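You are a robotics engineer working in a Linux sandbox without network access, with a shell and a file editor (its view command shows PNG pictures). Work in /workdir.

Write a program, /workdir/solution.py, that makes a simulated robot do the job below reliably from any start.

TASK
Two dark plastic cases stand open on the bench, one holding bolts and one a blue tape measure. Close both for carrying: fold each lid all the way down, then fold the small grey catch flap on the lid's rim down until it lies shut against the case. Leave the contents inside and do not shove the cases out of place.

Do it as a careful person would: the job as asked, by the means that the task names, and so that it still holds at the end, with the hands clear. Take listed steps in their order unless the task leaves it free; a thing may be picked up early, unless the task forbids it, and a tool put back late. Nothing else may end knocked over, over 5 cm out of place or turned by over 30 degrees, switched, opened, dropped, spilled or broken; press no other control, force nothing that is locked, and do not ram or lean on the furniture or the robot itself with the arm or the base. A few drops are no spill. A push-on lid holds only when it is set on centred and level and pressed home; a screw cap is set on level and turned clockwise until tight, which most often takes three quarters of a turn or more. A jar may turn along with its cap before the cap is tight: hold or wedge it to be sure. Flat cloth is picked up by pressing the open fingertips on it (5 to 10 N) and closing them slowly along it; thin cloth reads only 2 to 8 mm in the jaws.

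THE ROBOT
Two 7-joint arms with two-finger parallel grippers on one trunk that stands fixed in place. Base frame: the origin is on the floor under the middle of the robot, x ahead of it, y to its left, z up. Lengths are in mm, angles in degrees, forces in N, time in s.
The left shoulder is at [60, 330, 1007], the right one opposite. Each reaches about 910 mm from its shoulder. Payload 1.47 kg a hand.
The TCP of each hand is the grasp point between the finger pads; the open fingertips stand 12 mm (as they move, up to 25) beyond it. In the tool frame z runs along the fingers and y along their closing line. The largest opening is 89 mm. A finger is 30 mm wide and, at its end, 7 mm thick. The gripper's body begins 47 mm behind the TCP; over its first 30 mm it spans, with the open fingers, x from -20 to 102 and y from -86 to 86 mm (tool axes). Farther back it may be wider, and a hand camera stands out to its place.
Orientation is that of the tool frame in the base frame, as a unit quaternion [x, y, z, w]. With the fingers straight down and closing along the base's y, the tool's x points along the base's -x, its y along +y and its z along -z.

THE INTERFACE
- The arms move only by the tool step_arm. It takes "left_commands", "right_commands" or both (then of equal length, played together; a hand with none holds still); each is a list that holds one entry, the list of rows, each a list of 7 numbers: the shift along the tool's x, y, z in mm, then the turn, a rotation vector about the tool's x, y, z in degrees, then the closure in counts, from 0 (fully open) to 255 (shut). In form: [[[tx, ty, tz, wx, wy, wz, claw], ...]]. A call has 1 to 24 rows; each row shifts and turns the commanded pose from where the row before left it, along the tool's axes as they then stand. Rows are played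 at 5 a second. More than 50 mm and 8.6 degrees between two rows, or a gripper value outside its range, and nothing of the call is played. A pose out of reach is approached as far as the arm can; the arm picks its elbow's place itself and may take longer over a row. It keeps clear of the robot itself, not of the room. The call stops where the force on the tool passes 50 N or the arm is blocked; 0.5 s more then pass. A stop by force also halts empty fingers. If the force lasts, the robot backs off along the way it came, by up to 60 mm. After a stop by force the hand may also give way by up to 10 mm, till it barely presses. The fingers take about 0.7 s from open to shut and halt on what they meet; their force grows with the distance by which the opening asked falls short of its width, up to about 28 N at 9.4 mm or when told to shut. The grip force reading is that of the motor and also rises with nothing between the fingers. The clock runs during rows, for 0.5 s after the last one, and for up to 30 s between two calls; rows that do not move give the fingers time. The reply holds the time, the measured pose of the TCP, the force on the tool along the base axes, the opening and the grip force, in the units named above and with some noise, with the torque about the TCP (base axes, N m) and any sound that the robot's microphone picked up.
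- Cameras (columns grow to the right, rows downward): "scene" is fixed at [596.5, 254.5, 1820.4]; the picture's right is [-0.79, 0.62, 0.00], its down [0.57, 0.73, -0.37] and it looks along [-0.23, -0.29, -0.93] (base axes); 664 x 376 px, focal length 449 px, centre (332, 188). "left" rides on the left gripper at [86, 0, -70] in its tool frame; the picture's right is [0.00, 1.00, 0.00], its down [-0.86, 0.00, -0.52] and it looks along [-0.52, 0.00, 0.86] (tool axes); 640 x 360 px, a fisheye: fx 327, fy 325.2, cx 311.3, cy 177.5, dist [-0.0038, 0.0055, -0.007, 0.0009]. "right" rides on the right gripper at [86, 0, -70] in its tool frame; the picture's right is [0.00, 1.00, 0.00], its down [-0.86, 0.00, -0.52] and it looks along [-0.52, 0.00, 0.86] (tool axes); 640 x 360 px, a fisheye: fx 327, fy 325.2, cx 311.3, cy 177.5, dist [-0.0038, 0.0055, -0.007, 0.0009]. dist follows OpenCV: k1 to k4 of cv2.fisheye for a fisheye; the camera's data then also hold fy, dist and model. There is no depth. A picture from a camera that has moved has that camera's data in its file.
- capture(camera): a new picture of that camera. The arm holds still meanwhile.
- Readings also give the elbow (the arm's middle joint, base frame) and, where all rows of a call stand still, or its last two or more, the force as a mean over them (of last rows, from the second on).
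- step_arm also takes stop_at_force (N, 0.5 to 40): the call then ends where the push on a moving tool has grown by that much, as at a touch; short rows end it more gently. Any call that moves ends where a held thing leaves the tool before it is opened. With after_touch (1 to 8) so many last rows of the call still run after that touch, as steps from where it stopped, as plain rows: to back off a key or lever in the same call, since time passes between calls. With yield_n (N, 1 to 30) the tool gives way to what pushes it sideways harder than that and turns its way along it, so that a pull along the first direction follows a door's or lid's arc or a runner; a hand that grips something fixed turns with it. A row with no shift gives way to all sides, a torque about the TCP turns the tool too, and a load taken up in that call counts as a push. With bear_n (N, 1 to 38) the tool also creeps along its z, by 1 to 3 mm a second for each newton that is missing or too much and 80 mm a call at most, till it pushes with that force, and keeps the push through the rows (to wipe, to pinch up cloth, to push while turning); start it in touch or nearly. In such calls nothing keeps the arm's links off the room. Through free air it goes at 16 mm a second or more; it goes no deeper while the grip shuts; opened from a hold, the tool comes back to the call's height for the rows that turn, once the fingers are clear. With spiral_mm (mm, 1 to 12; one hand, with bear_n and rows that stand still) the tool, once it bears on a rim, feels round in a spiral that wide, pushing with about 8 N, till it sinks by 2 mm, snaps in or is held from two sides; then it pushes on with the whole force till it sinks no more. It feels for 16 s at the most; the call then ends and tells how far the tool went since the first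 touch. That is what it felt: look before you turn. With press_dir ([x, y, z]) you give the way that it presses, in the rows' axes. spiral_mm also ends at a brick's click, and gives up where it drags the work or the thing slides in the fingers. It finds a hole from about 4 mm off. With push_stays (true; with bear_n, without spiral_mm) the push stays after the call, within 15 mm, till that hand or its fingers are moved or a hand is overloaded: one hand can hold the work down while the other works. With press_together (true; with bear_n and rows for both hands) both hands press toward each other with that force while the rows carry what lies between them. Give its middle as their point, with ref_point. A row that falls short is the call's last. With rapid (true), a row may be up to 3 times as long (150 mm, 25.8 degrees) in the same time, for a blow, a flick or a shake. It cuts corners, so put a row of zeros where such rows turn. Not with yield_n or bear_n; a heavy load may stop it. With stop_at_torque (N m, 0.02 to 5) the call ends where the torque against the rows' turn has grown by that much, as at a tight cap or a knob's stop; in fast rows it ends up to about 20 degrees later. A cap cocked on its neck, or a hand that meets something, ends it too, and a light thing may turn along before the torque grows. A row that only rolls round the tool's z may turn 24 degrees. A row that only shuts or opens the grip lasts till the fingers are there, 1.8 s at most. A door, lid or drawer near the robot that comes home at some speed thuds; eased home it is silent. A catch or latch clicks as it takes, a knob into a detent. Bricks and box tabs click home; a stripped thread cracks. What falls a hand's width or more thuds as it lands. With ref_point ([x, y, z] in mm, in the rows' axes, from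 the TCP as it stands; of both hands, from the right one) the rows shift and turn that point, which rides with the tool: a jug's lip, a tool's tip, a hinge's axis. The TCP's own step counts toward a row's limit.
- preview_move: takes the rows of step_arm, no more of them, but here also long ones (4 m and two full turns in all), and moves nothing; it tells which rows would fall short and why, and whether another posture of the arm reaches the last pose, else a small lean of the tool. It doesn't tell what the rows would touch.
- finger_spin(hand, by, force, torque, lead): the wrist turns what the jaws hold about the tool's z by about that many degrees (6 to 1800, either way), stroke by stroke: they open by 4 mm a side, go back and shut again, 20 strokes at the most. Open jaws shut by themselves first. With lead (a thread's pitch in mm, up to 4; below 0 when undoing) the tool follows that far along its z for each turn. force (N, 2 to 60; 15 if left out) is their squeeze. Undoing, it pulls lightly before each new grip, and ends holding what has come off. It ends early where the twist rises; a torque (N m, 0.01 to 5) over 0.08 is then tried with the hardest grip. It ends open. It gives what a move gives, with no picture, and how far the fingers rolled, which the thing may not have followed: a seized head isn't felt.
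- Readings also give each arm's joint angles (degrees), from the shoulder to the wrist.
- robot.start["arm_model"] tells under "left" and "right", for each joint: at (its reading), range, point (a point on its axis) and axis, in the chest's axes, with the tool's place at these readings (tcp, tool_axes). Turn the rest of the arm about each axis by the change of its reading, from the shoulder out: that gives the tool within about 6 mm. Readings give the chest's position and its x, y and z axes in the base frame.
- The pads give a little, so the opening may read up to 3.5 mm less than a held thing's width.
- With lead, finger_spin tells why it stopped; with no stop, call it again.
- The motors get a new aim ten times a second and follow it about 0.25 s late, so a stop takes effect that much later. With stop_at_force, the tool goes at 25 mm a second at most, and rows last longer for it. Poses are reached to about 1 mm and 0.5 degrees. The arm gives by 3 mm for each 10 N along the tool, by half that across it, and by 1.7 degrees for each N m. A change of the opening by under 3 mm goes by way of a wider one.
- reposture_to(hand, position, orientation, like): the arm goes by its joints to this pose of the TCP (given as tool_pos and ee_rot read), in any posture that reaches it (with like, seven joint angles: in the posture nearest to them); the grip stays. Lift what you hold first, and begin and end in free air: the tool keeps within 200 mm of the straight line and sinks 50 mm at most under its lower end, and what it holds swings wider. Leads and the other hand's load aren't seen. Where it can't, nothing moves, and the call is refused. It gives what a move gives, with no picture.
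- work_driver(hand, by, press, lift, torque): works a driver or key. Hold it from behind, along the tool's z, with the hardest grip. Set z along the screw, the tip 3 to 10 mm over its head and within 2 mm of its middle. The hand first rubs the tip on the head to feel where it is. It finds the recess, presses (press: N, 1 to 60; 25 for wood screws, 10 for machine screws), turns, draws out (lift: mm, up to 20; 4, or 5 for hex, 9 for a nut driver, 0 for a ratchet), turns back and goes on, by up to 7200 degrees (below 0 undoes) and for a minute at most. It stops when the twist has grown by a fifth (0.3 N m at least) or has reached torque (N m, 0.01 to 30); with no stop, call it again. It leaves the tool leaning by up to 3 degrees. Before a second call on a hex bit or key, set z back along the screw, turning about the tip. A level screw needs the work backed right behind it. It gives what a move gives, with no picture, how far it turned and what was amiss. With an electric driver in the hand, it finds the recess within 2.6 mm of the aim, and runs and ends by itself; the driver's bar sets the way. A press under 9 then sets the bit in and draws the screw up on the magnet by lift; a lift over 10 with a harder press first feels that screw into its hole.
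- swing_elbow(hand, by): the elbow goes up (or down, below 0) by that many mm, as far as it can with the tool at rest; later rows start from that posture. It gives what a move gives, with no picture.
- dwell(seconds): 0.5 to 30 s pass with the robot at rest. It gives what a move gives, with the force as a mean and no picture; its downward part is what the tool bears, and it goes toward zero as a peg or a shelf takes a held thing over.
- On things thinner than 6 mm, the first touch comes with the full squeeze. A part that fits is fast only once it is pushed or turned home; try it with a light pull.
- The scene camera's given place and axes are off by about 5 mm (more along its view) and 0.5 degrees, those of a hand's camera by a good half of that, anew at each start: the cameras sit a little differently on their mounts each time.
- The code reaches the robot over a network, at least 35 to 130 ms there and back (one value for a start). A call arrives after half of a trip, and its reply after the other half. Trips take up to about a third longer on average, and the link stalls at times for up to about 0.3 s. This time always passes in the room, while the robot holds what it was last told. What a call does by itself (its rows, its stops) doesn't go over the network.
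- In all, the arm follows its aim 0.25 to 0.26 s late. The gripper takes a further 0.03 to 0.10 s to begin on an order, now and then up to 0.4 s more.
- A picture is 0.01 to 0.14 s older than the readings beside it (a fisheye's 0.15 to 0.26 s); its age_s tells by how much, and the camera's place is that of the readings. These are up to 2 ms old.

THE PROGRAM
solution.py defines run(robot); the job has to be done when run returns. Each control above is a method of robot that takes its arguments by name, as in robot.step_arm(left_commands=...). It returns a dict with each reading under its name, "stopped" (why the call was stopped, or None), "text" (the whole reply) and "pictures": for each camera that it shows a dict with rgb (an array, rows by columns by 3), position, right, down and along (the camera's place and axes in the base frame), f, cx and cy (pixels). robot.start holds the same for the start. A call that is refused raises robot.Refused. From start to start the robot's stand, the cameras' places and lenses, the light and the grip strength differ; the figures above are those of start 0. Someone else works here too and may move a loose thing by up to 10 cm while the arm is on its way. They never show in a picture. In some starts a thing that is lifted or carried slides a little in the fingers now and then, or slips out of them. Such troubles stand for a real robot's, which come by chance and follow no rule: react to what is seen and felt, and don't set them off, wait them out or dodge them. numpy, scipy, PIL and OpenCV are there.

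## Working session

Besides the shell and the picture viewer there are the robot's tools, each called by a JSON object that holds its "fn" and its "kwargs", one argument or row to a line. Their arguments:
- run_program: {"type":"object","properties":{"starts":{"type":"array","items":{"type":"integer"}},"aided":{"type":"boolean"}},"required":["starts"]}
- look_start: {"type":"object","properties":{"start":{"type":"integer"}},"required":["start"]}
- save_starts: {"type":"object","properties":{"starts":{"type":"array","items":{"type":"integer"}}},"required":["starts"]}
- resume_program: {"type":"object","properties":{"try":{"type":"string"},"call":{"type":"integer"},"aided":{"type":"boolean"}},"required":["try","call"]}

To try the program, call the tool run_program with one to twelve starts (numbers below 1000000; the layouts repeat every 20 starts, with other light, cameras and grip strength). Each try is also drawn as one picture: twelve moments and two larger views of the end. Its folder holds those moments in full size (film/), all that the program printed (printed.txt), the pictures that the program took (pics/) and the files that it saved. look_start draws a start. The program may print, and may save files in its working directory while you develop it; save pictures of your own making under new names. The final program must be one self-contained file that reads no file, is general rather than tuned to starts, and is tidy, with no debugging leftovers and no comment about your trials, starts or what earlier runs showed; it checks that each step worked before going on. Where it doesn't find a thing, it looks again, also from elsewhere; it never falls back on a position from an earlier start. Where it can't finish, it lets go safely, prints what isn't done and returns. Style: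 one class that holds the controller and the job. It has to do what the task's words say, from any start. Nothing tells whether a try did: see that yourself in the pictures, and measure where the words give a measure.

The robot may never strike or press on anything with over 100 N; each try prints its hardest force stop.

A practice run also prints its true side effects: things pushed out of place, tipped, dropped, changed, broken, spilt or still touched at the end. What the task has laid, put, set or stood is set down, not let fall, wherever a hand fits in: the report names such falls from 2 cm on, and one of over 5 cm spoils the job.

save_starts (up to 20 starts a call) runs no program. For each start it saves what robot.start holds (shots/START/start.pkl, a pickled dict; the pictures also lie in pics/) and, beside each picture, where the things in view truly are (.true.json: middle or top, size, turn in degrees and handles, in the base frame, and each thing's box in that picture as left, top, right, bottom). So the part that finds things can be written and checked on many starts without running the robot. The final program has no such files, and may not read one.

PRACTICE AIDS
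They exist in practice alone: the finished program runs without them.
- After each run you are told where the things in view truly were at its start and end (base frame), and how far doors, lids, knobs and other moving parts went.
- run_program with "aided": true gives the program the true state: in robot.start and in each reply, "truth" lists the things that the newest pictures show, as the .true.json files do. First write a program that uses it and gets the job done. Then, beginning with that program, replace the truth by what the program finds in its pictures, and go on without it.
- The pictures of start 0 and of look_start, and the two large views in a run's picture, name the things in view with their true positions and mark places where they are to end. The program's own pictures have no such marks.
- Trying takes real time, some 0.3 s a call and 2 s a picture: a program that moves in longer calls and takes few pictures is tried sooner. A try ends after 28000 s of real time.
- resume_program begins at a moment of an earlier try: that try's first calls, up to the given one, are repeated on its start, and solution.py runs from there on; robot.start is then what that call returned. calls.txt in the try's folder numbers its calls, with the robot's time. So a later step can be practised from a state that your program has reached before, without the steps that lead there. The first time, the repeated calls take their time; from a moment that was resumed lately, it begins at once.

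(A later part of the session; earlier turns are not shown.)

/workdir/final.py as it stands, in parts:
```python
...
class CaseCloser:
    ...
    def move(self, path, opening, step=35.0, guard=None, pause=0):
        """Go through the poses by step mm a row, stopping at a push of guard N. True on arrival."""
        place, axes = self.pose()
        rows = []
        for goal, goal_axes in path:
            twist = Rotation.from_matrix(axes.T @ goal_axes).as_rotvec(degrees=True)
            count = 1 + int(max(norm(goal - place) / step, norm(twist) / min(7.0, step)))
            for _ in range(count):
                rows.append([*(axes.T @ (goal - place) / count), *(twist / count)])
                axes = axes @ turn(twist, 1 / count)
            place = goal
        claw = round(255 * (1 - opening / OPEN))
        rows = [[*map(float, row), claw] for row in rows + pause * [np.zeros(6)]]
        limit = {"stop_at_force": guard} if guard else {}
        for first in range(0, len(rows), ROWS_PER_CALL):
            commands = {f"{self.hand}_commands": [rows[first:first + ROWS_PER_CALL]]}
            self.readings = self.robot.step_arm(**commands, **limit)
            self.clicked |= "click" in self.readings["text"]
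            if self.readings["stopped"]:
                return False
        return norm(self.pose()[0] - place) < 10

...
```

{"fn": "run_program", "kwargs": {
  "starts": [2003,2104,2205,2306,2407,2508,2609,2710,2811,2912,3013,3114]
}}

```text
start 2003: the program ran to its end; ended at 118 s after 52 calls; force stops 0; side effects: none; picture: runs/026_start2003/film.png
truly, at the start (base frame, mm): cable case lid middle [586.0, 200.0, 992.0], turned to 73.9 degrees (shut 0.0, open 110.0); cable case catch middle [564.0, 200.0, 1061.0], turned to 90.0 degrees (shut 0.0, open 90.0); sensor case lid middle [615.0, -50.0, 1018.0], turned to 74.0 degrees (shut 0.0, open 110.0); sensor case catch middle [584.0, -50.0, 1084.0], turned to 90.0 degrees (shut 0.0, open 90.0); bit case catch middle [714.0, -91.0, 1258.0], turned to -0.0 degrees (shut 0.0, open 90.0); tape measure middle [550.0, -50.0, 937.0], turned -90.0 degrees; sensor case middle [538.0, -50.0, 928.0], turned -90.0 degrees; copper wire reel middle [500.0, -268.0, 932.0], turned -90.0 degrees; socket set case catch middle [714.0, -259.0, 1262.0], turned to -0.0 degrees (shut 0.0, open 90.0); bit case middle [768.0, -91.0, 1247.0], turned -90.0 degrees; bit case lid middle [781.0, -91.0, 1272.0], turned to -0.0 degrees (shut 0.0, open 110.0); socket set case middle [768.0, -259.0, 1249.0], turned -90.0 degrees; socket set case lid middle [780.0, -259.0, 1277.0], turned to -0.0 degrees (shut 0.0, open 110.0)
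truly, at the end (base frame, mm): cable case lid middle [534.0, 200.0, 941.0], turned to -0.0 degrees (shut 0.0, open 110.0); cable case catch middle [468.0, 201.0, 928.0], turned to -0.0 degrees (shut 0.0, open 90.0); sensor case lid middle [552.0, -50.0, 973.0], turned to -0.0 degrees (shut 0.0, open 110.0); sensor case catch middle [486.0, -50.0, 951.0], turned to -0.0 degrees (shut 0.0, open 90.0); copper wire reel middle [500.0, -268.0, 932.0], turned -90.0 degrees; socket set case catch middle [714.0, -259.0, 1262.0], turned to -0.0 degrees (shut 0.0, open 90.0); charger case catch middle [715.0, 295.0, 1197.0], turned to -0.0 degrees (shut 0.0, open 90.0); cable case middle [522.0, 200.0, 917.0], turned -90.0 degrees; bit case catch middle [714.0, -91.0, 1258.0], turned to -0.0 degrees (shut 0.0, open 90.0); socket set case middle [768.0, -259.0, 1249.0], turned -90.0 degrees; tape measure middle [552.0, -50.0, 937.0], turned -90.0 degrees; socket set case lid middle [780.0, -259.0, 1277.0], turned to -0.0 degrees (shut 0.0, open 110.0)
truly, parts that move: cable case lid turns from 0 (shut) to 110 (open) degrees: 73.9 at the start, -0 to 73.9 on the way, -0 at the end; cable case catch turns from 0 (shut) to 90 (open) degrees: 90 at the start, -0 to 90 on the way, -0 at the end; sensor case lid turns from 0 (shut) to 110 (open) degrees: 74 at the start, 0 to 74 on the way, -0 at the end; sensor case catch turns from 0 (shut) to 90 (open) degrees: 90 at the start, -0 to 90 on the way, -0 at the end; bit case catch turns from 0 (shut) to 90 (open) degrees: -0 at the start, -0 to -0 on the way, -0 at the end; socket set case catch turns from 0 (shut) to 90 (open) degrees: -0 at the start, -0 to -0 on the way, -0 at the end; bit case lid turns from 0 (shut) to 110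 (open) degrees: -0 at the start, -0 to -0 on the way, -0 at the end; socket set case lid turns from 0 (shut) to 110 (open) degrees: -0 at the start, -0 to -0 on the way, -0 at the end
The bolt case is closed and its catch is shut.
The tape measure case is closed and its catch is shut.

start 2104: the program ran to its end; ended at 130 s after 58 calls; force stops 0; side effects: none; picture: runs/026_start2104/film.png
truly, at the start (base frame, mm): cable case lid middle [586.0, 100.0, 992.0], turned to 73.9 degrees (shut 0.0, open 110.0); cable case catch middle [564.0, 100.0, 1061.0], turned to 90.0 degrees (shut 0.0, open 90.0); sensor case lid middle [615.0, -150.0, 1018.0], turned to 74.0 degrees (shut 0.0, open 110.0); sensor case catch middle [584.0, -150.0, 1084.0], turned to 90.0 degrees (shut 0.0, open 90.0); tape measure middle [550.0, -150.0, 937.0], turned -90.0 degrees; bit case catch middle [714.0, -191.0, 1258.0], turned to -0.0 degrees (shut 0.0, open 90.0); sensor case middle [538.0, -150.0, 928.0], turned -90.0 degrees; copper wire reel middle [500.0, -368.0, 932.0], turned -90.0 degrees; socket set case catch middle [714.0, -359.0, 1262.0], turned to -0.0 degrees (shut 0.0, open 90.0); bit case middle [768.0, -191.0, 1247.0], turned -90.0 degrees; bit case lid middle [781.0, -191.0, 1272.0], turned to -0.0 degrees (shut 0.0, open 110.0); ten-millimetre bolt middle [500.0, 100.0, 913.0], turned -90.0 degrees
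truly, at the end (base frame, mm): cable case lid middle [532.0, 100.0, 941.0], turned to -0.0 degrees (shut 0.0, open 110.0); cable case catch middle [466.0, 101.0, 928.0], turned to -0.0 degrees (shut 0.0, open 90.0); sensor case lid middle [552.0, -150.0, 973.0], turned to -0.0 degrees (shut 0.0, open 110.0); sensor case catch middle [486.0, -149.0, 951.0], turned to 0.1 degrees (shut 0.0, open 90.0); copper wire reel middle [500.0, -368.0, 932.0], turned -90.0 degrees; socket set case catch middle [714.0, -359.0, 1262.0], turned to -0.0 degrees (shut 0.0, open 90.0); bit case catch middle [714.0, -191.0, 1258.0], turned to -0.0 degrees (shut 0.0, open 90.0); charger case catch middle [714.0, 195.0, 1197.0], turned to -0.0 degrees (shut 0.0, open 90.0); tape measure middle [551.0, -150.0, 937.0], turned -90.0 degrees; sensor case middle [540.0, -150.0, 928.0], turned -90.0 degrees; cable case middle [520.0, 100.0, 917.0], turned -90.0 degrees
truly, parts that move: cable case lid turns from 0 (shut) to 110 (open) degrees: 73.9 at the start, -0 to 73.9 on the way, -0 at the end; cable case catch turns from 0 (shut) to 90 (open) degrees: 90 at the start, -0 to 90 on the way, -0 at the end; sensor case lid turns from 0 (shut) to 110 (open) degrees: 74 at the start, -0 to 74 on the way, -0 at the end; sensor case catch turns from 0 (shut) to 90 (open) degrees: 90 at the start, 0.1 to 90 on the way, 0.1 at the end; bit case catch turns from 0 (shut) to 90 (open) degrees: -0 at the start, -0 to -0 on the way, -0 at the end; socket set case catch turns from 0 (shut) to 90 (open) degrees: -0 at the start, -0 to -0 on the way, -0 at the end; bit case lid turns from 0 (shut) to 110 (open) degrees: -0 at the start, -0 to -0 on the way, -0 at the end; charger case lid turns from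 0 (shut) to 110 (open) degrees: -0 at the start, -0 to -0 on the way, -0 at the end
The bolt case is closed and its catch is shut.
The tape measure case is closed and its catch is shut.

start 2205: the program ran to its end; ended at 115 s after 52 calls; force stops 0; side effects: none; picture: runs/026_start2205/film.png
truly, at the start (base frame, mm): cable case lid middle [586.0, 150.0, 992.0], turned to 73.9 degrees (shut 0.0, open 110.0); cable case catch middle [564.0, 150.0, 1061.0], turned to 90.0 degrees (shut 0.0, open 90.0); sensor case lid middle [615.0, -100.0, 1018.0], turned to 74.0 degrees (shut 0.0, open 110.0); sensor case catch middle [584.0, -100.0, 1084.0], turned to 90.0 degrees (shut 0.0, open 90.0); ten-millimetre bolt middle [500.0, 150.0, 913.0], turned -90.0 degrees; ten-millimetre bolt middle [530.0, 150.0, 913.0], turned -90.0 degrees; cable case middle [518.0, 150.0, 917.0], turned -90.0 degrees; charger case catch middle [715.0, 245.0, 1197.0], turned to -0.0 degrees (shut 0.0, open 90.0); ten-millimetre bolt middle [560.0, 150.0, 913.0], turned -90.0 degrees; tape measure middle [550.0, -100.0, 937.0], turned -90.0 degrees
truly, at the end (base frame, mm): cable case lid middle [532.0, 150.0, 941.0], turned to -0.0 degrees (shut 0.0, open 110.0); cable case catch middle [466.0, 150.0, 928.0], turned to -0.0 degrees (shut 0.0, open 90.0); sensor case lid middle [551.0, -100.0, 973.0], turned to -0.0 degrees (shut 0.0, open 110.0); sensor case catch middle [485.0, -100.0, 951.0], turned to 0.1 degrees (shut 0.0, open 90.0); copper wire reel middle [500.0, -318.0, 932.0], turned -90.0 degrees; socket set case catch middle [714.0, -309.0, 1262.0], turned to -0.0 degrees (shut 0.0, open 90.0); charger case catch middle [715.0, 245.0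, 1197.0], turned to -0.0 degrees (shut 0.0, open 90.0); cable case middle [520.0, 150.0, 917.0], turned -90.0 degrees; tape measure middle [550.0, -100.0, 937.0], turned -90.0 degrees; sensor case middle [539.0, -100.0, 928.0], turned -90.0 degrees; socket set case middle [768.0, -309.0, 1249.0], turned -90.0 degrees
truly, parts that move: cable case lid turns from 0 (shut) to 110 (open) degrees: 73.9 at the start, -0 to 73.9 on the way, -0 at the end; cable case catch turns from 0 (shut) to 90 (open) degrees: 90 at the start, -0 to 90 on the way, -0 at the end; sensor case lid turns from 0 (shut) to 110 (open) degrees: 74 at the start, -0 to 74 on the way, -0 at the end; sensor case catch turns from 0 (shut) to 90 (open) degrees: 90 at the start, 0.1 to 90 on the way, 0.1 at the end; charger case catch turns from 0 (shut) to 90 (open) degrees: -0 at the start, -0 to -0 on the way, -0 at the end; socket set case catch turns from 0 (shut) to 90 (open) degrees: -0 at the start, -0 to -0 on the way, -0 at the end; charger case lid turns from 0 (shut) to 110 (open) degrees: -0 at the start, -0 to -0 on the way, -0 at the end; socket set case lid turns from 0 (shut) to 110 (open) degrees: -0 at the start, -0 to -0 on the way, -0 at the end
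The bolt case is closed and its catch is shut.
The tape measure case is closed and its catch is shut.

start 2306: the program ran to its end; ended at 122 s after 52 calls; force stops 0; side effects: none; picture: runs/026_start2306/film.png
truly, at the start (base frame, mm): cable case lid middle [586.0, 200.0, 992.0], turned to 73.9 degrees (shut 0.0, open 110.0); cable case catch middle [564.0, 200.0, 1061.0], turned to 90.0 degrees (shut 0.0, open 90.0); sensor case lid middle [615.0, -50.0, 1018.0], turned to 74.0 degrees (shut 0.0, open 110.0); sensor case catch middle [584.0, -50.0, 1084.0], turned to 90.0 degrees (shut 0.0, open 90.0); bit case catch middle [714.0, -91.0, 1258.0], turned to -0.0 degrees (shut 0.0, open 90.0); copper wire reel middle [500.0, -268.0, 932.0], turned -90.0 degrees; tape measure middle [550.0, -50.0, 937.0], turned -90.0 degrees; sensor case middle [538.0, -50.0, 928.0], turned -90.0 degrees; bit case middle [768.0, -91.0, 1247.0], turned -90.0 degrees; bit case lid middle [781.0, -91.0, 1272.0], turned to -0.0 degrees (shut 0.0, open 110.0); socket set case middle [768.0, -259.0, 1249.0], turned -90.0 degrees; socket set case lid middle [780.0, -259.0, 1277.0], turned to -0.0 degrees (shut 0.0, open 110.0); ten-millimetre bolt middle [500.0, 200.0, 913.0], turned -90.0 degrees
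truly, at the end (base frame, mm): cable case lid middle [531.0, 200.0, 941.0], turned to -0.0 degrees (shut 0.0, open 110.0); cable case catch middle [466.0, 200.0, 928.0], turned to 0.1 degrees (shut 0.0, open 90.0); sensor case lid middle [551.0, -50.0, 973.0], turned to -0.0 degrees (shut 0.0, open 110.0); sensor case catch middle [485.0, -50.0, 951.0], turned to -0.0 degrees (shut 0.0, open 90.0); copper wire reel middle [500.0, -268.0, 932.0], turned -90.0 degrees; socket set case catch middle [714.0, -259.0, 1262.0], turned to -0.0 degrees (shut 0.0, open 90.0); charger case catch middle [715.0, 295.0, 1197.0], turned to -0.0 degrees (shut 0.0, open 90.0); cable case middle [519.0, 200.0, 917.0], turned -90.0 degrees; bit case catch middle [714.0, -91.0, 1258.0], turned to -0.0 degrees (shut 0.0, open 90.0); socket set case middle [768.0, -259.0, 1249.0], turned -90.0 degrees; tape measure middle [550.0, -50.0, 937.0], turned -90.0 degrees
truly, parts that move: cable case lid turns from 0 (shut) to 110 (open) degrees: 73.9 at the start, -0 to 73.9 on the way, -0 at the end; cable case catch turns from 0 (shut) to 90 (open) degrees: 90 at the start, 0.1 to 90 on the way, 0.1 at the end; sensor case lid turns from 0 (shut) to 110 (open) degrees: 74 at the start, -0 to 74 on the way, -0 at the end; sensor case catch turns from 0 (shut) to 90 (open) degrees: 90 at the start, -0 to 90 on the way, -0 at the end; bit case catch turns from 0 (shut) to 90 (open) degrees: -0 at the start, -0 to -0 on the way, -0 at the end; bit case lid turns from 0 (shut) to 110 (open) degrees: -0 at the start, -0 to -0 on the way, -0 at the end; socket set case lid turns from 0 (shut) to 110 (open) degrees: -0 at the start, -0 to -0 on the way, -0 at the end; charger case catch turns from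 0 (shut) to 90 (open) degrees: -0 at the start, -0 to -0 on the way, -0 at the end
The bolt case is closed and its catch is shut.
The tape measure case is closed and its catch is shut.

start 2407: the program ran to its end; ended at 118 s after 52 calls; force stops 0; side effects: none; picture: runs/026_start2407/film.png
truly, at the start (base frame, mm): cable case lid middle [586.0, 100.0, 992.0], turned to 73.9 degrees (shut 0.0, open 110.0); cable case catch middle [564.0, 100.0, 1061.0], turned to 90.0 degrees (shut 0.0, open 90.0); sensor case lid middle [615.0, -150.0, 1018.0], turned to 74.0 degrees (shut 0.0, open 110.0); sensor case catch middle [584.0, -150.0, 1084.0], turned to 90.0 degrees (shut 0.0, open 90.0); charger case catch middle [714.0, 195.0, 1197.0], turned to -0.0 degrees (shut 0.0, open 90.0); ten-millimetre bolt middle [500.0, 100.0, 913.0], turned -90.0 degrees; ten-millimetre bolt middle [530.0, 100.0, 913.0], turned -90.0 degrees; cable case middle [518.0, 100.0, 917.0], turned -90.0 degrees; ten-millimetre bolt middle [560.0, 100.0, 913.0], turned -90.0 degrees; charger case lid middle [780.0, 195.0, 1212.0], turned to -0.0 degrees (shut 0.0, open 110.0); charger case middle [768.0, 195.0, 1184.0], turned -90.0 degrees; bit case catch middle [714.0, -191.0, 1258.0], turned to -0.0 degrees (shut 0.0, open 90.0); tape measure middle [550.0, -150.0, 937.0], turned -90.0 degrees; sensor case middle [538.0, -150.0, 928.0], turned -90.0 degrees
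truly, at the end (base frame, mm): cable case lid middle [533.0, 100.0, 941.0], turned to -0.0 degrees (shut 0.0, open 110.0); cable case catch middle [467.0, 99.0, 928.0], turned to -0.0 degrees (shut 0.0, open 90.0); sensor case lid middle [552.0, -150.0, 973.0], turned to -0.0 degrees (shut 0.0, open 110.0); sensor case catch middle [486.0, -150.0, 951.0], turned to -0.0 degrees (shut 0.0, open 90.0); copper wire reel middle [500.0, -368.0, 932.0], turned -90.0 degrees; socket set case catch middle [714.0, -359.0, 1262.0], turned to -0.0 degrees (shut 0.0, open 90.0); bit case catch middle [714.0, -191.0, 1258.0], turned to -0.0 degrees (shut 0.0, open 90.0); charger case catch middle [714.0, 195.0, 1197.0], turned to -0.0 degrees (shut 0.0, open 90.0); tape measure middle [551.0, -150.0, 937.0], turned -90.0 degrees; sensor case middle [540.0, -150.0, 928.0], turned -90.0 degrees; cable case middle [521.0, 100.0, 917.0], turned -90.0 degrees
truly, parts that move: cable case lid turns from 0 (shut) to 110 (open) degrees: 73.9 at the start, -0 to 73.9 on the way, -0 at the end; cable case catch turns from 0 (shut) to 90 (open) degrees: 90 at the start, -0 to 90 on the way, -0 at the end; sensor case lid turns from 0 (shut) to 110 (open) degrees: 74 at the start, -0 to 74 on the way, -0 at the end; sensor case catch turns from 0 (shut) to 90 (open) degrees: 90 at the start, -0 to 90 on the way, -0 at the end; charger case catch turns from 0 (shut) to 90 (open) degrees: -0 at the start, -0 to -0 on the way, -0 at the end; charger case lid turns from 0 (shut) to 110 (open) degrees: -0 at the start, -0 to -0 on the way, -0 at the end; bit case catch turns from 0 (shut) to 90 (open) degrees: -0 at the start, -0 to -0 on the way, -0 at the end; socket set case catch turns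 from 0 (shut) to 90 (open) degrees: -0 at the start, -0 to -0 on the way, -0 at the end
The bolt case is closed and its catch is shut.
The tape measure case is closed and its catch is shut.

start 2508: the program ran to its end; ended at 121 s after 53 calls; force stops 0; side effects: none; picture: runs/026_start2508/film.png
truly, at the start (base frame, mm): cable case lid middle [586.0, 150.0, 992.0], turned to 73.9 degrees (shut 0.0, open 110.0); cable case catch middle [564.0, 150.0, 1061.0], turned to 90.0 degrees (shut 0.0, open 90.0); sensor case lid middle [615.0, -100.0, 1018.0], turned to 74.0 degrees (shut 0.0, open 110.0); sensor case catch middle [584.0, -100.0, 1084.0], turned to 90.0 degrees (shut 0.0, open 90.0); tape measure middle [550.0, -100.0, 937.0], turned -90.0 degrees; sensor case middle [538.0, -100.0, 928.0], turned -90.0 degrees; copper wire reel middle [500.0, -318.0, 932.0], turned -90.0 degrees; ten-millimetre bolt middle [500.0, 150.0, 913.0], turned -90.0 degrees; socket set case middle [768.0, -309.0, 1249.0], turned -90.0 degrees; charger case catch middle [715.0, 245.0, 1197.0], turned to -0.0 degrees (shut 0.0, open 90.0); cable case middle [518.0, 150.0, 917.0], turned -90.0 degrees
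truly, at the end (base frame, mm): cable case lid middle [533.0, 150.0, 941.0], turned to -0.0 degrees (shut 0.0, open 110.0); cable case catch middle [467.0, 151.0, 928.0], turned to 0.1 degrees (shut 0.0, open 90.0); sensor case lid middle [551.0, -100.0, 973.0], turned to -0.0 degrees (shut 0.0, open 110.0); sensor case catch middle [485.0, -100.0, 951.0], turned to -0.0 degrees (shut 0.0, open 90.0); copper wire reel middle [500.0, -318.0, 932.0], turned -90.0 degrees; socket set case catch middle [714.0, -309.0, 1262.0], turned to -0.0 degrees (shut 0.0, open 90.0); charger case catch middle [715.0, 245.0, 1197.0], turned to -0.0 degrees (shut 0.0, open 90.0); cable case middle [520.0, 150.0, 917.0], turned -90.0 degrees; tape measure middle [550.0, -100.0, 937.0], turned -90.0 degrees; sensor case middle [539.0, -100.0, 928.0], turned -90.0 degrees; socket set case middle [768.0, -309.0, 1249.0], turned -90.0 degrees
truly, parts that move: cable case lid turns from 0 (shut) to 110 (open) degrees: 73.9 at the start, -0 to 73.9 on the way, -0 at the end; cable case catch turns from 0 (shut) to 90 (open) degrees: 90 at the start, 0.1 to 90 on the way, 0.1 at the end; sensor case lid turns from 0 (shut) to 110 (open) degrees: 74 at the start, -0 to 74 on the way, -0 at the end; sensor case catch turns from 0 (shut) to 90 (open) degrees: 90 at the start, -0 to 90 on the way, -0 at the end; charger case catch turns from 0 (shut) to 90 (open) degrees: -0 at the start, -0 to -0 on the way, -0 at the end; socket set case catch turns from 0 (shut) to 90 (open) degrees: -0 at the start, -0 to -0 on the way, -0 at the end; charger case lid turns from 0 (shut) to 110 (open) degrees: -0 at the start, -0 to -0 on the way, -0 at the end; socket set case lid turns from 0 (shut) to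 110 (open) degrees: -0 at the start, -0 to -0 on the way, -0 at the end
The bolt case is closed and its catch is shut.
The tape measure case is closed and its catch is shut.

start 2609: the program ran to its end; ended at 116 s after 52 calls; force stops 0; side effects: none; picture: runs/026_start2609/film.png
truly, at the start (base frame, mm): cable case lid middle [586.0, 200.0, 992.0], turned to 73.9 degrees (shut 0.0, open 110.0); cable case catch middle [564.0, 200.0, 1061.0], turned to 90.0 degrees (shut 0.0, open 90.0); sensor case lid middle [615.0, -50.0, 1018.0], turned to 74.0 degrees (shut 0.0, open 110.0); sensor case catch middle [584.0, -50.0, 1084.0], turned to 90.0 degrees (shut 0.0, open 90.0); tape measure middle [550.0, -50.0, 937.0], turned -90.0 degrees; copper wire reel middle [500.0, -268.0, 932.0], turned -90.0 degrees; sensor case middle [538.0, -50.0, 928.0], turned -90.0 degrees; ten-millimetre bolt middle [500.0, 200.0, 913.0], turned -90.0 degrees
truly, at the end (base frame, mm): cable case lid middle [532.0, 200.0, 941.0], turned to -0.0 degrees (shut 0.0, open 110.0); cable case catch middle [466.0, 200.0, 928.0], turned to -0.0 degrees (shut 0.0, open 90.0); sensor case lid middle [551.0, -50.0, 973.0], turned to -0.0 degrees (shut 0.0, open 110.0); sensor case catch middle [485.0, -50.0, 951.0], turned to -0.0 degrees (shut 0.0, open 90.0); copper wire reel middle [500.0, -268.0, 932.0], turned -90.0 degrees; socket set case catch middle [714.0, -259.0, 1262.0], turned to -0.0 degrees (shut 0.0, open 90.0); charger case catch middle [714.0, 295.0, 1197.0], turned to -0.0 degrees (shut 0.0, open 90.0); cable case middle [520.0, 200.0, 917.0], turned -90.0 degrees; socket set case middle [768.0, -259.0, 1249.0], turned -90.0 degrees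; tape measure middle [550.0, -50.0, 937.0], turned -90.0 degrees
truly, parts that move: cable case lid turns from 0 (shut) to 110 (open) degrees: 73.9 at the start, -0 to 73.9 on the way, -0 at the end; cable case catch turns from 0 (shut) to 90 (open) degrees: 90 at the start, -0 to 90 on the way, -0 at the end; sensor case lid turns from 0 (shut) to 110 (open) degrees: 74 at the start, -0 to 74 on the way, -0 at the end; sensor case catch turns from 0 (shut) to 90 (open) degrees: 90 at the start, -0 to 90 on the way, -0 at the end; charger case catch turns from 0 (shut) to 90 (open) degrees: -0 at the start, -0 to -0 on the way, -0 at the end; socket set case catch turns from 0 (shut) to 90 (open) degrees: -0 at the start, -0 to -0 on the way, -0 at the end; charger case lid turns from 0 (shut) to 110 (open) degrees: -0 at the start, -0 to -0 on the way, -0 at the end; socket set case lid turns from 0 (shut) to 110 (open) degrees: -0 at the start, -0 to -0 on the way, -0 at the end
The bolt case is closed and its catch is shut.
The tape measure case is closed and its catch is shut.

start 2710: the program ran to its end; ended at 117 s after 52 calls; force stops 0; side effects: none; picture: runs/026_start2710/film.png
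truly, at the start (base frame, mm): cable case lid middle [586.0, 100.0, 992.0], turned to 73.9 degrees (shut 0.0, open 110.0); cable case catch middle [564.0, 100.0, 1061.0], turned to 90.0 degrees (shut 0.0, open 90.0); sensor case lid middle [615.0, -150.0, 1018.0], turned to 74.0 degrees (shut 0.0, open 110.0); sensor case catch middle [584.0, -150.0, 1084.0], turned to 90.0 degrees (shut 0.0, open 90.0); tape measure middle [550.0, -150.0, 937.0], turned -90.0 degrees; sensor case middle [538.0, -150.0, 928.0], turned -90.0 degrees; copper wire reel middle [500.0, -368.0, 932.0], turned -90.0 degrees; ten-millimetre bolt middle [500.0, 100.0, 913.0], turned -90.0 degrees; bit case middle [768.0, -191.0, 1247.0], turned -90.0 degrees; ten-millimetre bolt middle [530.0, 100.0, 913.0], turned -90.0 degrees; cable case middle [518.0, 100.0, 917.0], turned -90.0 degrees
truly, at the end (base frame, mm): cable case lid middle [532.0, 100.0, 941.0], turned to -0.0 degrees (shut 0.0, open 110.0); cable case catch middle [466.0, 100.0, 928.0], turned to -0.0 degrees (shut 0.0, open 90.0); sensor case lid middle [551.0, -150.0, 973.0], turned to -0.0 degrees (shut 0.0, open 110.0); sensor case catch middle [485.0, -150.0, 951.0], turned to 0.1 degrees (shut 0.0, open 90.0); copper wire reel middle [500.0, -368.0, 932.0], turned -90.0 degrees; socket set case catch middle [714.0, -359.0, 1262.0], turned to -0.0 degrees (shut 0.0, open 90.0); charger case catch middle [714.0, 195.0, 1197.0], turned to -0.0 degrees (shut 0.0, open 90.0); tape measure middle [550.0, -150.0, 937.0], turned -90.0 degrees; sensor case middle [539.0, -150.0, 928.0], turned -90.0 degrees; cable case middle [520.0, 100.0, 917.0], turned -90.0 degrees
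truly, parts that move: cable case lid turns from 0 (shut) to 110 (open) degrees: 73.9 at the start, -0 to 73.9 on the way, -0 at the end; cable case catch turns from 0 (shut) to 90 (open) degrees: 90 at the start, -0 to 90 on the way, -0 at the end; sensor case lid turns from 0 (shut) to 110 (open) degrees: 74 at the start, -0 to 74 on the way, -0 at the end; sensor case catch turns from 0 (shut) to 90 (open) degrees: 90 at the start, 0.1 to 90 on the way, 0.1 at the end; socket set case catch turns from 0 (shut) to 90 (open) degrees: -0 at the start, -0 to -0 on the way, -0 at the end; charger case catch turns from 0 (shut) to 90 (open) degrees: -0 at the start, -0 to -0 on the way, -0 at the end; charger case lid turns from 0 (shut) to 110 (open) degrees: -0 at the start, -0 to -0 on the way, -0 at the end; bit case lid turns from 0 (shut) to 110 (open) degrees: -0 at the start, -0 to -0 on the way, -0 at the end
The bolt case is closed and its catch is shut.
The tape measure case is closed and its catch is shut.

start 2811: the program ran to its end; ended at 116 s after 52 calls; force stops 0; side effects: none; picture: runs/026_start2811/film.png
truly, at the start (base frame, mm): cable case lid middle [586.0, 150.0, 992.0], turned to 73.9 degrees (shut 0.0, open 110.0); cable case catch middle [564.0, 150.0, 1061.0], turned to 90.0 degrees (shut 0.0, open 90.0); sensor case lid middle [615.0, -100.0, 1018.0], turned to 74.0 degrees (shut 0.0, open 110.0); sensor case catch middle [584.0, -100.0, 1084.0], turned to 90.0 degrees (shut 0.0, open 90.0); copper wire reel middle [500.0, -318.0, 932.0], turned -90.0 degrees; tape measure middle [550.0, -100.0, 937.0], turned -90.0 degrees; ten-millimetre bolt middle [500.0, 150.0, 913.0], turned -90.0 degrees; sensor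 case middle [538.0, -100.0, 928.0], turned -90.0 degrees; ten-millimetre bolt middle [530.0, 150.0, 913.0], turned -90.0 degrees; cable case middle [518.0, 150.0, 917.0], turned -90.0 degrees; charger case catch middle [715.0, 245.0, 1197.0], turned to -0.0 degrees (shut 0.0, open 90.0); ten-millimetre bolt middle [560.0, 150.0, 913.0], turned -90.0 degrees; socket set case catch middle [714.0, -309.0, 1262.0], turned to -0.0 degrees (shut 0.0, open 90.0); charger case middle [768.0, 245.0, 1184.0], turned -90.0 degrees; charger case lid middle [780.0, 245.0, 1212.0], turned to -0.0 degrees (shut 0.0, open 110.0)
truly, at the end (base frame, mm): cable case lid middle [532.0, 150.0, 941.0], turned to -0.0 degrees (shut 0.0, open 110.0); cable case catch middle [466.0, 150.0, 928.0], turned to -0.0 degrees (shut 0.0, open 90.0); sensor case lid middle [551.0, -100.0, 973.0], turned to -0.0 degrees (shut 0.0, open 110.0); sensor case catch middle [485.0, -100.0, 951.0], turned to -0.0 degrees (shut 0.0, open 90.0); copper wire reel middle [500.0, -318.0, 932.0], turned -90.0 degrees; socket set case catch middle [714.0, -309.0, 1262.0], turned to -0.0 degrees (shut 0.0, open 90.0); charger case catch middle [715.0, 245.0, 1197.0], turned to -0.0 degrees (shut 0.0, open 90.0); cable case middle [520.0, 150.0, 917.0], turned -90.0 degrees; tape measure middle [550.0, -100.0, 937.0], turned -90.0 degrees; sensor case middle [539.0, -100.0, 928.0], turned -90.0 degrees; socket set case middle [768.0, -309.0, 1249.0], turned -90.0 degrees
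truly, parts that move: cable case lid turns from 0 (shut) to 110 (open) degrees: 73.9 at the start, -0 to 74 on the way, -0 at the end; cable case catch turns from 0 (shut) to 90 (open) degrees: 90 at the start, -0 to 90 on the way, -0 at the end; sensor case lid turns from 0 (shut) to 110 (open) degrees: 74 at the start, -0 to 74 on the way, -0 at the end; sensor case catch turns from 0 (shut) to 90 (open) degrees: 90 at the start, -0 to 90 on the way, -0 at the end; charger case catch turns from 0 (shut) to 90 (open) degrees: -0 at the start, -0 to -0 on the way, -0 at the end; socket set case catch turns from 0 (shut) to 90 (open) degrees: -0 at the start, -0 to -0 on the way, -0 at the end; charger case lid turns from 0 (shut) to 110 (open) degrees: -0 at the start, -0 to -0 on the way, -0 at the end; socket set case lid turns from 0 (shut) to 110 (open) degrees: -0 at the start, -0 to -0 on the way, -0 at the end
The bolt case is closed and its catch is shut.
The tape measure case is closed and its catch is shut.

start 2912: the program ran to its end; ended at 117 s after 53 calls; force stops 0; side effects: none; picture: runs/026_start2912/film.png
truly, at the start (base frame, mm): cable case lid middle [586.0, 100.0, 992.0], turned to 73.9 degrees (shut 0.0, open 110.0); cable case catch middle [564.0, 100.0, 1061.0], turned to 90.0 degrees (shut 0.0, open 90.0); sensor case lid middle [615.0, -150.0, 1018.0], turned to 74.0 degrees (shut 0.0, open 110.0); sensor case catch middle [584.0, -150.0, 1084.0], turned to 90.0 degrees (shut 0.0, open 90.0); ten-millimetre bolt middle [500.0, 100.0, 913.0], turned -90.0 degrees; charger case catch middle [715.0, 195.0, 1197.0], turned to -0.0 degrees (shut 0.0, open 90.0); ten-millimetre bolt middle [530.0, 100.0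, 913.0], turned -90.0 degrees; cable case middle [518.0, 100.0, 917.0], turned -90.0 degrees
truly, at the end (base frame, mm): cable case lid middle [532.0, 100.0, 941.0], turned to -0.0 degrees (shut 0.0, open 110.0); cable case catch middle [467.0, 100.0, 928.0], turned to -0.0 degrees (shut 0.0, open 90.0); sensor case lid middle [551.0, -150.0, 973.0], turned to -0.0 degrees (shut 0.0, open 110.0); sensor case catch middle [485.0, -150.0, 951.0], turned to -0.0 degrees (shut 0.0, open 90.0); copper wire reel middle [500.0, -368.0, 932.0], turned -90.0 degrees; socket set case catch middle [714.0, -359.0, 1262.0], turned to -0.0 degrees (shut 0.0, open 90.0); bit case catch middle [714.0, -191.0, 1258.0], turned to -0.0 degrees (shut 0.0, open 90.0); charger case catch middle [715.0, 195.0, 1197.0], turned to -0.0 degrees (shut 0.0, open 90.0); tape measure middle [550.0, -150.0, 937.0], turned -90.0 degrees; sensor case middle [539.0, -150.0, 928.0], turned -90.0 degrees; cable case middle [520.0, 100.0, 917.0], turned -90.0 degrees
truly, parts that move: cable case lid turns from 0 (shut) to 110 (open) degrees: 73.9 at the start, -0 to 73.9 on the way, -0 at the end; cable case catch turns from 0 (shut) to 90 (open) degrees: 90 at the start, -0 to 90 on the way, -0 at the end; sensor case lid turns from 0 (shut) to 110 (open) degrees: 74 at the start, -0 to 74 on the way, -0 at the end; sensor case catch turns from 0 (shut) to 90 (open) degrees: 90 at the start, -0 to 90 on the way, -0 at the end; charger case catch turns from 0 (shut) to 90 (open) degrees: -0 at the start, -0 to -0 on the way, -0 at the end; socket set case catch turns from 0 (shut) to 90 (open) degrees: -0 at the start, -0 to -0 on the way, -0 at the end; bit case catch turns from 0 (shut) to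 90 (open) degrees: -0 at the start, -0 to -0 on the way, -0 at the end; charger case lid turns from 0 (shut) to 110 (open) degrees: -0 at the start, -0 to -0 on the way, -0 at the end
The bolt case is closed and its catch is shut.
The tape measure case is closed and its catch is shut.

start 3013: the program ran to its end; ended at 117 s after 52 calls; force stops 0; side effects: none; picture: runs/026_start3013/film.png
truly, at the start (base frame, mm): cable case lid middle [586.0, 150.0, 992.0], turned to 73.9 degrees (shut 0.0, open 110.0); cable case catch middle [564.0, 150.0, 1061.0], turned to 90.0 degrees (shut 0.0, open 90.0); sensor case lid middle [615.0, -100.0, 1018.0], turned to 74.0 degrees (shut 0.0, open 110.0); sensor case catch middle [584.0, -100.0, 1084.0], turned to 90.0 degrees (shut 0.0, open 90.0); charger case catch middle [715.0, 245.0, 1197.0], turned to -0.0 degrees (shut 0.0, open 90.0); ten-millimetre bolt middle [500.0, 150.0, 913.0], turned -90.0 degrees; ten-millimetre bolt middle [530.0, 150.0, 913.0], turned -90.0 degrees; cable case middle [518.0, 150.0, 917.0], turned -90.0 degrees; ten-millimetre bolt middle [560.0, 150.0, 913.0], turned -90.0 degrees; bit case catch middle [714.0, -141.0, 1258.0], turned to -0.0 degrees (shut 0.0, open 90.0); tape measure middle [550.0, -100.0, 937.0], turned -90.0 degrees; charger case lid middle [780.0, 245.0, 1212.0], turned to -0.0 degrees (shut 0.0, open 110.0); charger case middle [768.0, 245.0, 1184.0], turned -90.0 degrees
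truly, at the end (base frame, mm): cable case lid middle [533.0, 150.0, 941.0], turned to -0.0 degrees (shut 0.0, open 110.0); cable case catch middle [467.0, 150.0, 928.0], turned to -0.0 degrees (shut 0.0, open 90.0); sensor case lid middle [551.0, -100.0, 973.0], turned to -0.0 degrees (shut 0.0, open 110.0); sensor case catch middle [485.0, -100.0, 951.0], turned to -0.0 degrees (shut 0.0, open 90.0); copper wire reel middle [500.0, -318.0, 932.0], turned -90.0 degrees; socket set case catch middle [714.0, -309.0, 1262.0], turned to -0.0 degrees (shut 0.0, open 90.0); charger case catch middle [715.0, 245.0, 1197.0], turned to -0.0 degrees (shut 0.0, open 90.0); bit case catch middle [714.0, -141.0, 1258.0], turned to -0.0 degrees (shut 0.0, open 90.0); cable case middle [521.0, 150.0, 917.0], turned -90.0 degrees; tape measure middle [550.0, -100.0, 937.0], turned -90.0 degrees; sensor case middle [539.0, -100.0, 928.0], turned -90.0 degrees; socket set case middle [768.0, -309.0, 1249.0], turned -90.0 degrees
truly, parts that move: cable case lid turns from 0 (shut) to 110 (open) degrees: 73.9 at the start, -0 to 73.9 on the way, -0 at the end; cable case catch turns from 0 (shut) to 90 (open) degrees: 90 at the start, -0 to 90 on the way, -0 at the end; sensor case lid turns from 0 (shut) to 110 (open) degrees: 74 at the start, -0 to 74 on the way, -0 at the end; sensor case catch turns from 0 (shut) to 90 (open) degrees: 90 at the start, -0 to 90 on the way, -0 at the end; charger case catch turns from 0 (shut) to 90 (open) degrees: -0 at the start, -0 to -0 on the way, -0 at the end; bit case catch turns from 0 (shut) to 90 (open) degrees: -0 at the start, -0 to -0 on the way, -0 at the end; charger case lid turns from 0 (shut) to 110 (open) degrees: -0 at the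 start, -0 to -0 on the way, -0 at the end; socket set case catch turns from 0 (shut) to 90 (open) degrees: -0 at the start, -0 to -0 on the way, -0 at the end
The bolt case is closed and its catch is shut.
The tape measure case is closed and its catch is shut.

start 3114: the program ran to its end; ended at 112 s after 52 calls; force stops 0; side effects: none; picture: runs/026_start3114/film.png
truly, at the start (base frame, mm): cable case lid middle [586.0, 100.0, 992.0], turned to 73.9 degrees (shut 0.0, open 110.0); cable case catch middle [564.0, 100.0, 1061.0], turned to 90.0 degrees (shut 0.0, open 90.0); sensor case lid middle [615.0, -150.0, 1018.0], turned to 74.0 degrees (shut 0.0, open 110.0); sensor case catch middle [584.0, -150.0, 1084.0], turned to 90.0 degrees (shut 0.0, open 90.0); ten-millimetre bolt middle [500.0, 100.0, 913.0], turned -90.0 degrees; ten-millimetre bolt middle [530.0, 100.0, 913.0], turned -90.0 degrees; cable case middle [518.0, 100.0, 917.0], turned -90.0 degrees; ten-millimetre bolt middle [560.0, 100.0, 913.0], turned -90.0 degrees; charger case catch middle [714.0, 195.0, 1197.0], turned to -0.0 degrees (shut 0.0, open 90.0); tape measure middle [550.0, -150.0, 937.0], turned -90.0 degrees; sensor case middle [538.0, -150.0, 928.0], turned -90.0 degrees; copper wire reel middle [500.0, -368.0, 932.0], turned -90.0 degrees; socket set case catch middle [714.0, -359.0, 1262.0], turned to -0.0 degrees (shut 0.0, open 90.0); charger case middle [768.0, 195.0, 1184.0], turned -90.0 degrees; charger case lid middle [780.0, 195.0, 1212.0], turned to -0.0 degrees (shut 0.0, open 110.0); bit case middle [768.0, -191.0, 1247.0], turned -90.0 degrees
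truly, at the end (base frame, mm): cable case lid middle [533.0, 100.0, 941.0], turned to -0.0 degrees (shut 0.0, open 110.0); cable case catch middle [467.0, 100.0, 928.0], turned to -0.0 degrees (shut 0.0, open 90.0); sensor case lid middle [551.0, -150.0, 973.0], turned to -0.0 degrees (shut 0.0, open 110.0); sensor case catch middle [485.0, -150.0, 951.0], turned to -0.0 degrees (shut 0.0, open 90.0); copper wire reel middle [500.0, -368.0, 932.0], turned -90.0 degrees; charger case catch middle [714.0, 195.0, 1197.0], turned to -0.0 degrees (shut 0.0, open 90.0); tape measure middle [551.0, -150.0, 937.0], turned -90.0 degrees; sensor case middle [539.0, -150.0, 928.0], turned -90.0 degrees; cable case middle [521.0, 100.0, 917.0], turned -90.0 degrees
truly, parts that move: cable case lid turns from 0 (shut) to 110 (open) degrees: 73.9 at the start, -0 to 73.9 on the way, -0 at the end; cable case catch turns from 0 (shut) to 90 (open) degrees: 90 at the start, -0 to 90 on the way, -0 at the end; sensor case lid turns from 0 (shut) to 110 (open) degrees: 74 at the start, -0 to 74 on the way, -0 at the end; sensor case catch turns from 0 (shut) to 90 (open) degrees: 90 at the start, -0 to 90 on the way, -0 at the end; charger case catch turns from 0 (shut) to 90 (open) degrees: -0 at the start, -0 to -0 on the way, -0 at the end; socket set case catch turns from 0 (shut) to 90 (open) degrees: -0 at the start, -0 to -0 on the way, -0 at the end; charger case lid turns from 0 (shut) to 110 (open) degrees: -0 at the start, -0 to -0 on the way, -0 at the end; bit case lid turns from 0 (shut) to 110 (open) degrees: -0 at the start, -0 to -0 on the way, -0 at the end
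The bolt case is closed and its catch is shut.
The tape measure case is closed and its catch is shut.
```

```bash
cd /workdir && cmp final.py solution.py && echo same; tr '\n' ';' < runs/026_start2104/calls.txt | sed 's/step_arm/s/g; s/capture/CAP/g'; echo; tr '\n' ';' < runs/026_start2407/calls.txt | sed 's/step_arm/s/g; s/capture/CAP/g'; echo; ls runs/026_start2104 runs/026_start2104/pics runs/026_start2104/film; grep -rl thud runs/026_* | head
python3 - <<'EOF'
import glob
from PIL import Image, ImageDraw
ds = sorted(glob.glob('runs/026_*'))
W = Image.new('RGB', (4*320, 6*180))
for i, d in enumerate(ds):
    ps = sorted(glob.glob(d + '/pics/*.png'))
    L = [p for p in ps if 'left' in p]; R = [p for p in ps if 'right' in p]
    # the bolt case's last close look is the last left picture but for the lookout for the other case
    for k, p in enumerate((L[-2], R[-1])):
        im = Image.open(p).convert('RGB').resize((320, 180)).point(lambda v: min(255, int(255*(v/255)**0.6)))
        ImageDraw.Draw(im).text((3, 3), d.split('start')[1] + ' ' + p.split('/')[-1], fill=(255, 255, 0))
        W.paste(im, (((i % 2) * 2 + k) * 320, (i // 2) * 180))
W.save('ends_026.png')
EOF
```

```text
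same
1 2.0 s s;2 3.7 s s;3 5.0 s s;4 6.2 s s;5 6.3 s CAP;6 10.9 s s;7 11.0 s CAP;8 15.8 s s;9 15.9 s CAP;10 18.5 s s;11 21.8 s s;12 26.0 s s;13 27.2 s s;14 32.7 s s;15 34.0 s s;16 38.4 s s;17 40.1 s s;18 42.3 s s;19 44.8 s s;20 44.9 s CAP;21 47.5 s s;22 49.0 s s;23 53.0 s s;24 55.2 s s;25 56.5 s s;26 56.6 s CAP;27 62.5 s s;28 63.8 s s;29 63.9 s CAP;30 67.0 s s;31 69.1 s s;32 69.2 s CAP;33 74.1 s s;34 74.2 s CAP;35 76.6 s s;36 79.8 s s;37 84.1 s s;38 85.3 s s;39 90.8 s s;40 91.8 s s;41 95.9 s s;42 97.9 s s;43 100.3 s s;44 102.8 s s;45 102.9 s CAP;46 105.5 s s;47 106.9 s s;48 110.4 s s;49 112.4 s s;50 113.7 s s;51 113.8 s CAP;52 116.7 s s;53 118.2 s s;54 122.0 s s;55 124.3 s s;56 125.5 s s;57 125.7 s CAP;58 130.1 s s;
1 1.8 s s;2 3.8 s s;3 5.0 s s;4 6.3 s s;5 6.4 s CAP;6 10.7 s s;7 10.8 s CAP;8 15.5 s s;9 15.6 s CAP;10 19.9 s s;11 23.3 s s;12 27.6 s s;13 28.6 s s;14 34.0 s s;15 35.3 s s;16 39.7 s s;17 41.3 s s;18 43.6 s s;19 46.0 s s;20 46.1 s CAP;21 48.6 s s;22 50.0 s s;23 53.7 s s;24 55.9 s s;25 57.1 s s;26 57.3 s CAP;27 61.8 s s;28 63.0 s s;29 63.2 s CAP;30 66.6 s s;31 68.6 s s;32 68.7 s CAP;33 73.4 s s;34 73.5 s CAP;35 75.8 s s;36 79.0 s s;37 83.3 s s;38 84.5 s s;39 89.9 s s;40 91.2 s s;41 95.4 s s;42 97.0 s s;43 99.3 s s;44 101.7 s s;45 101.8 s CAP;46 104.5 s s;47 105.9 s s;48 109.6 s s;49 111.8 s s;50 113.0 s s;51 113.2 s CAP;52 117.7 s s;
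runs/026_start2104:
calls.txt
film
film.png
pics
printed.txt
solution.py

runs/026_start2104/film:
00_0s.png
01_16s.png
02_27s.png
03_33s.png
04_45s.png
05_63s.png
06_74s.png
07_85s.png
08_96s.png
09_103s.png
10_117s.png
11_130s.png

runs/026_start2104/pics:
000_left.json
000_left.png
000_right.json
000_right.png
000_scene.json
000_scene.png
006_left.json
006_left.png
008_left.json
008_left.png
011_left.json
011_left.png
027_left.json
027_left.png
034_left.json
034_left.png
038_left.json
038_left.png
042_right.json
042_right.png
044_right.json
044_right.png
061_right.json
061_right.png
068_right.json
068_right.png
076_right.json
076_right.png
```

View /workdir/ends_026.png

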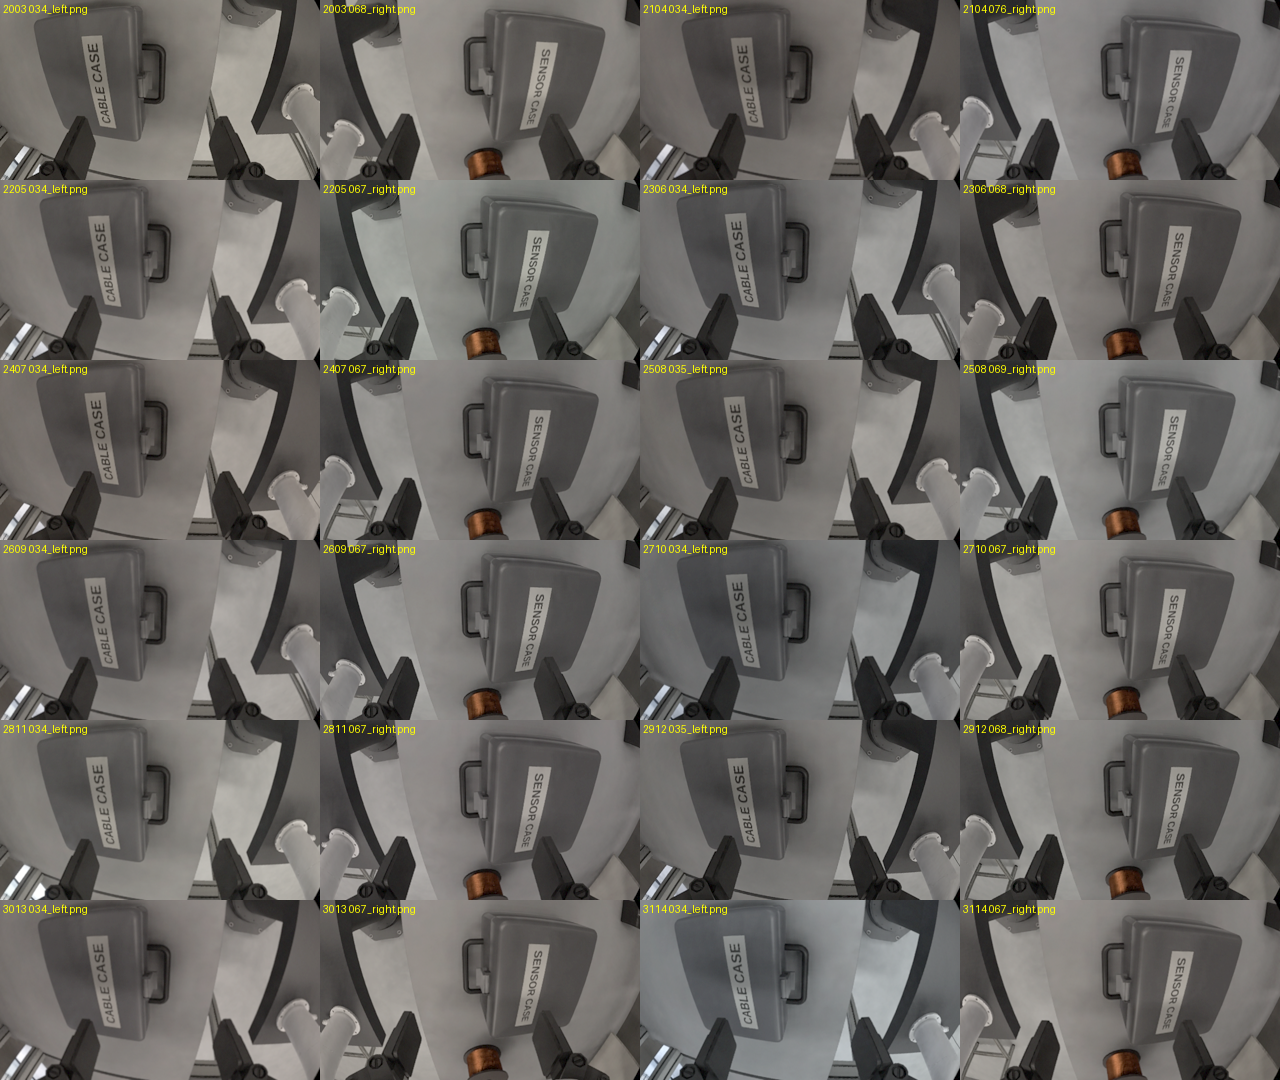

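View /workdir/runs/026_start2104/film.png

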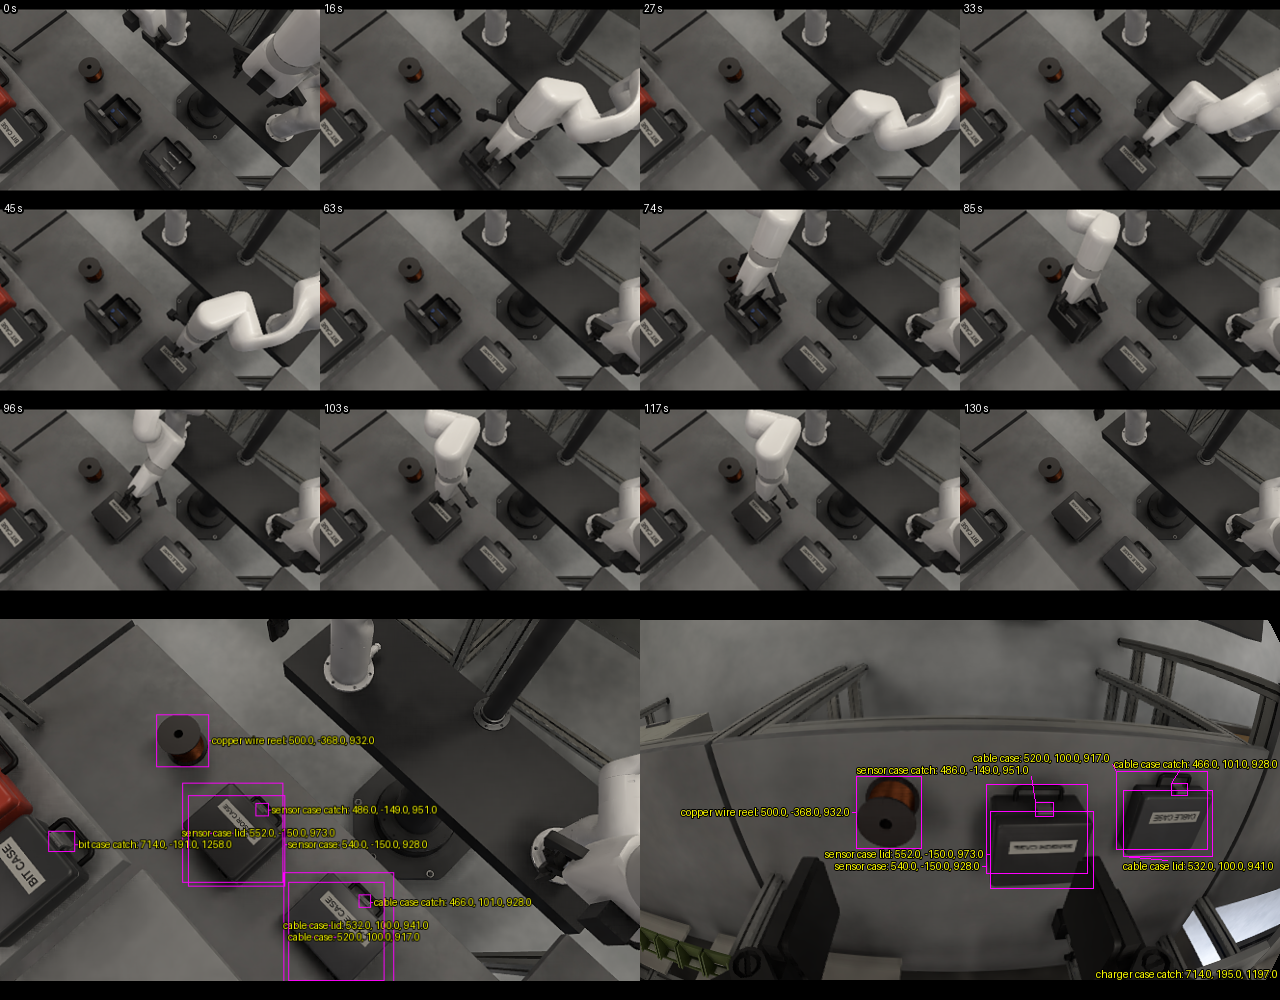

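```bash
cd /workdir && python3 - <<'EOF'
from PIL import Image, ImageDraw
W = Image.new('RGB', (3*420, 520))
for k, n in enumerate(('061', '068', '076')):
    im = Image.open(f'runs/026_start2104/pics/{n}_right.png').convert('RGB').crop((265, 80, 370, 210)).resize((420, 520), Image.LANCZOS).point(lambda v: min(255, int(255*(v/200)**0.7)))
    ImageDraw.Draw(im).text((3, 3), n, fill=(255, 255, 0)); W.paste(im, (420*k, 0))
W.save('flap_2104.png')
EOF
```

```text
(no output)
```

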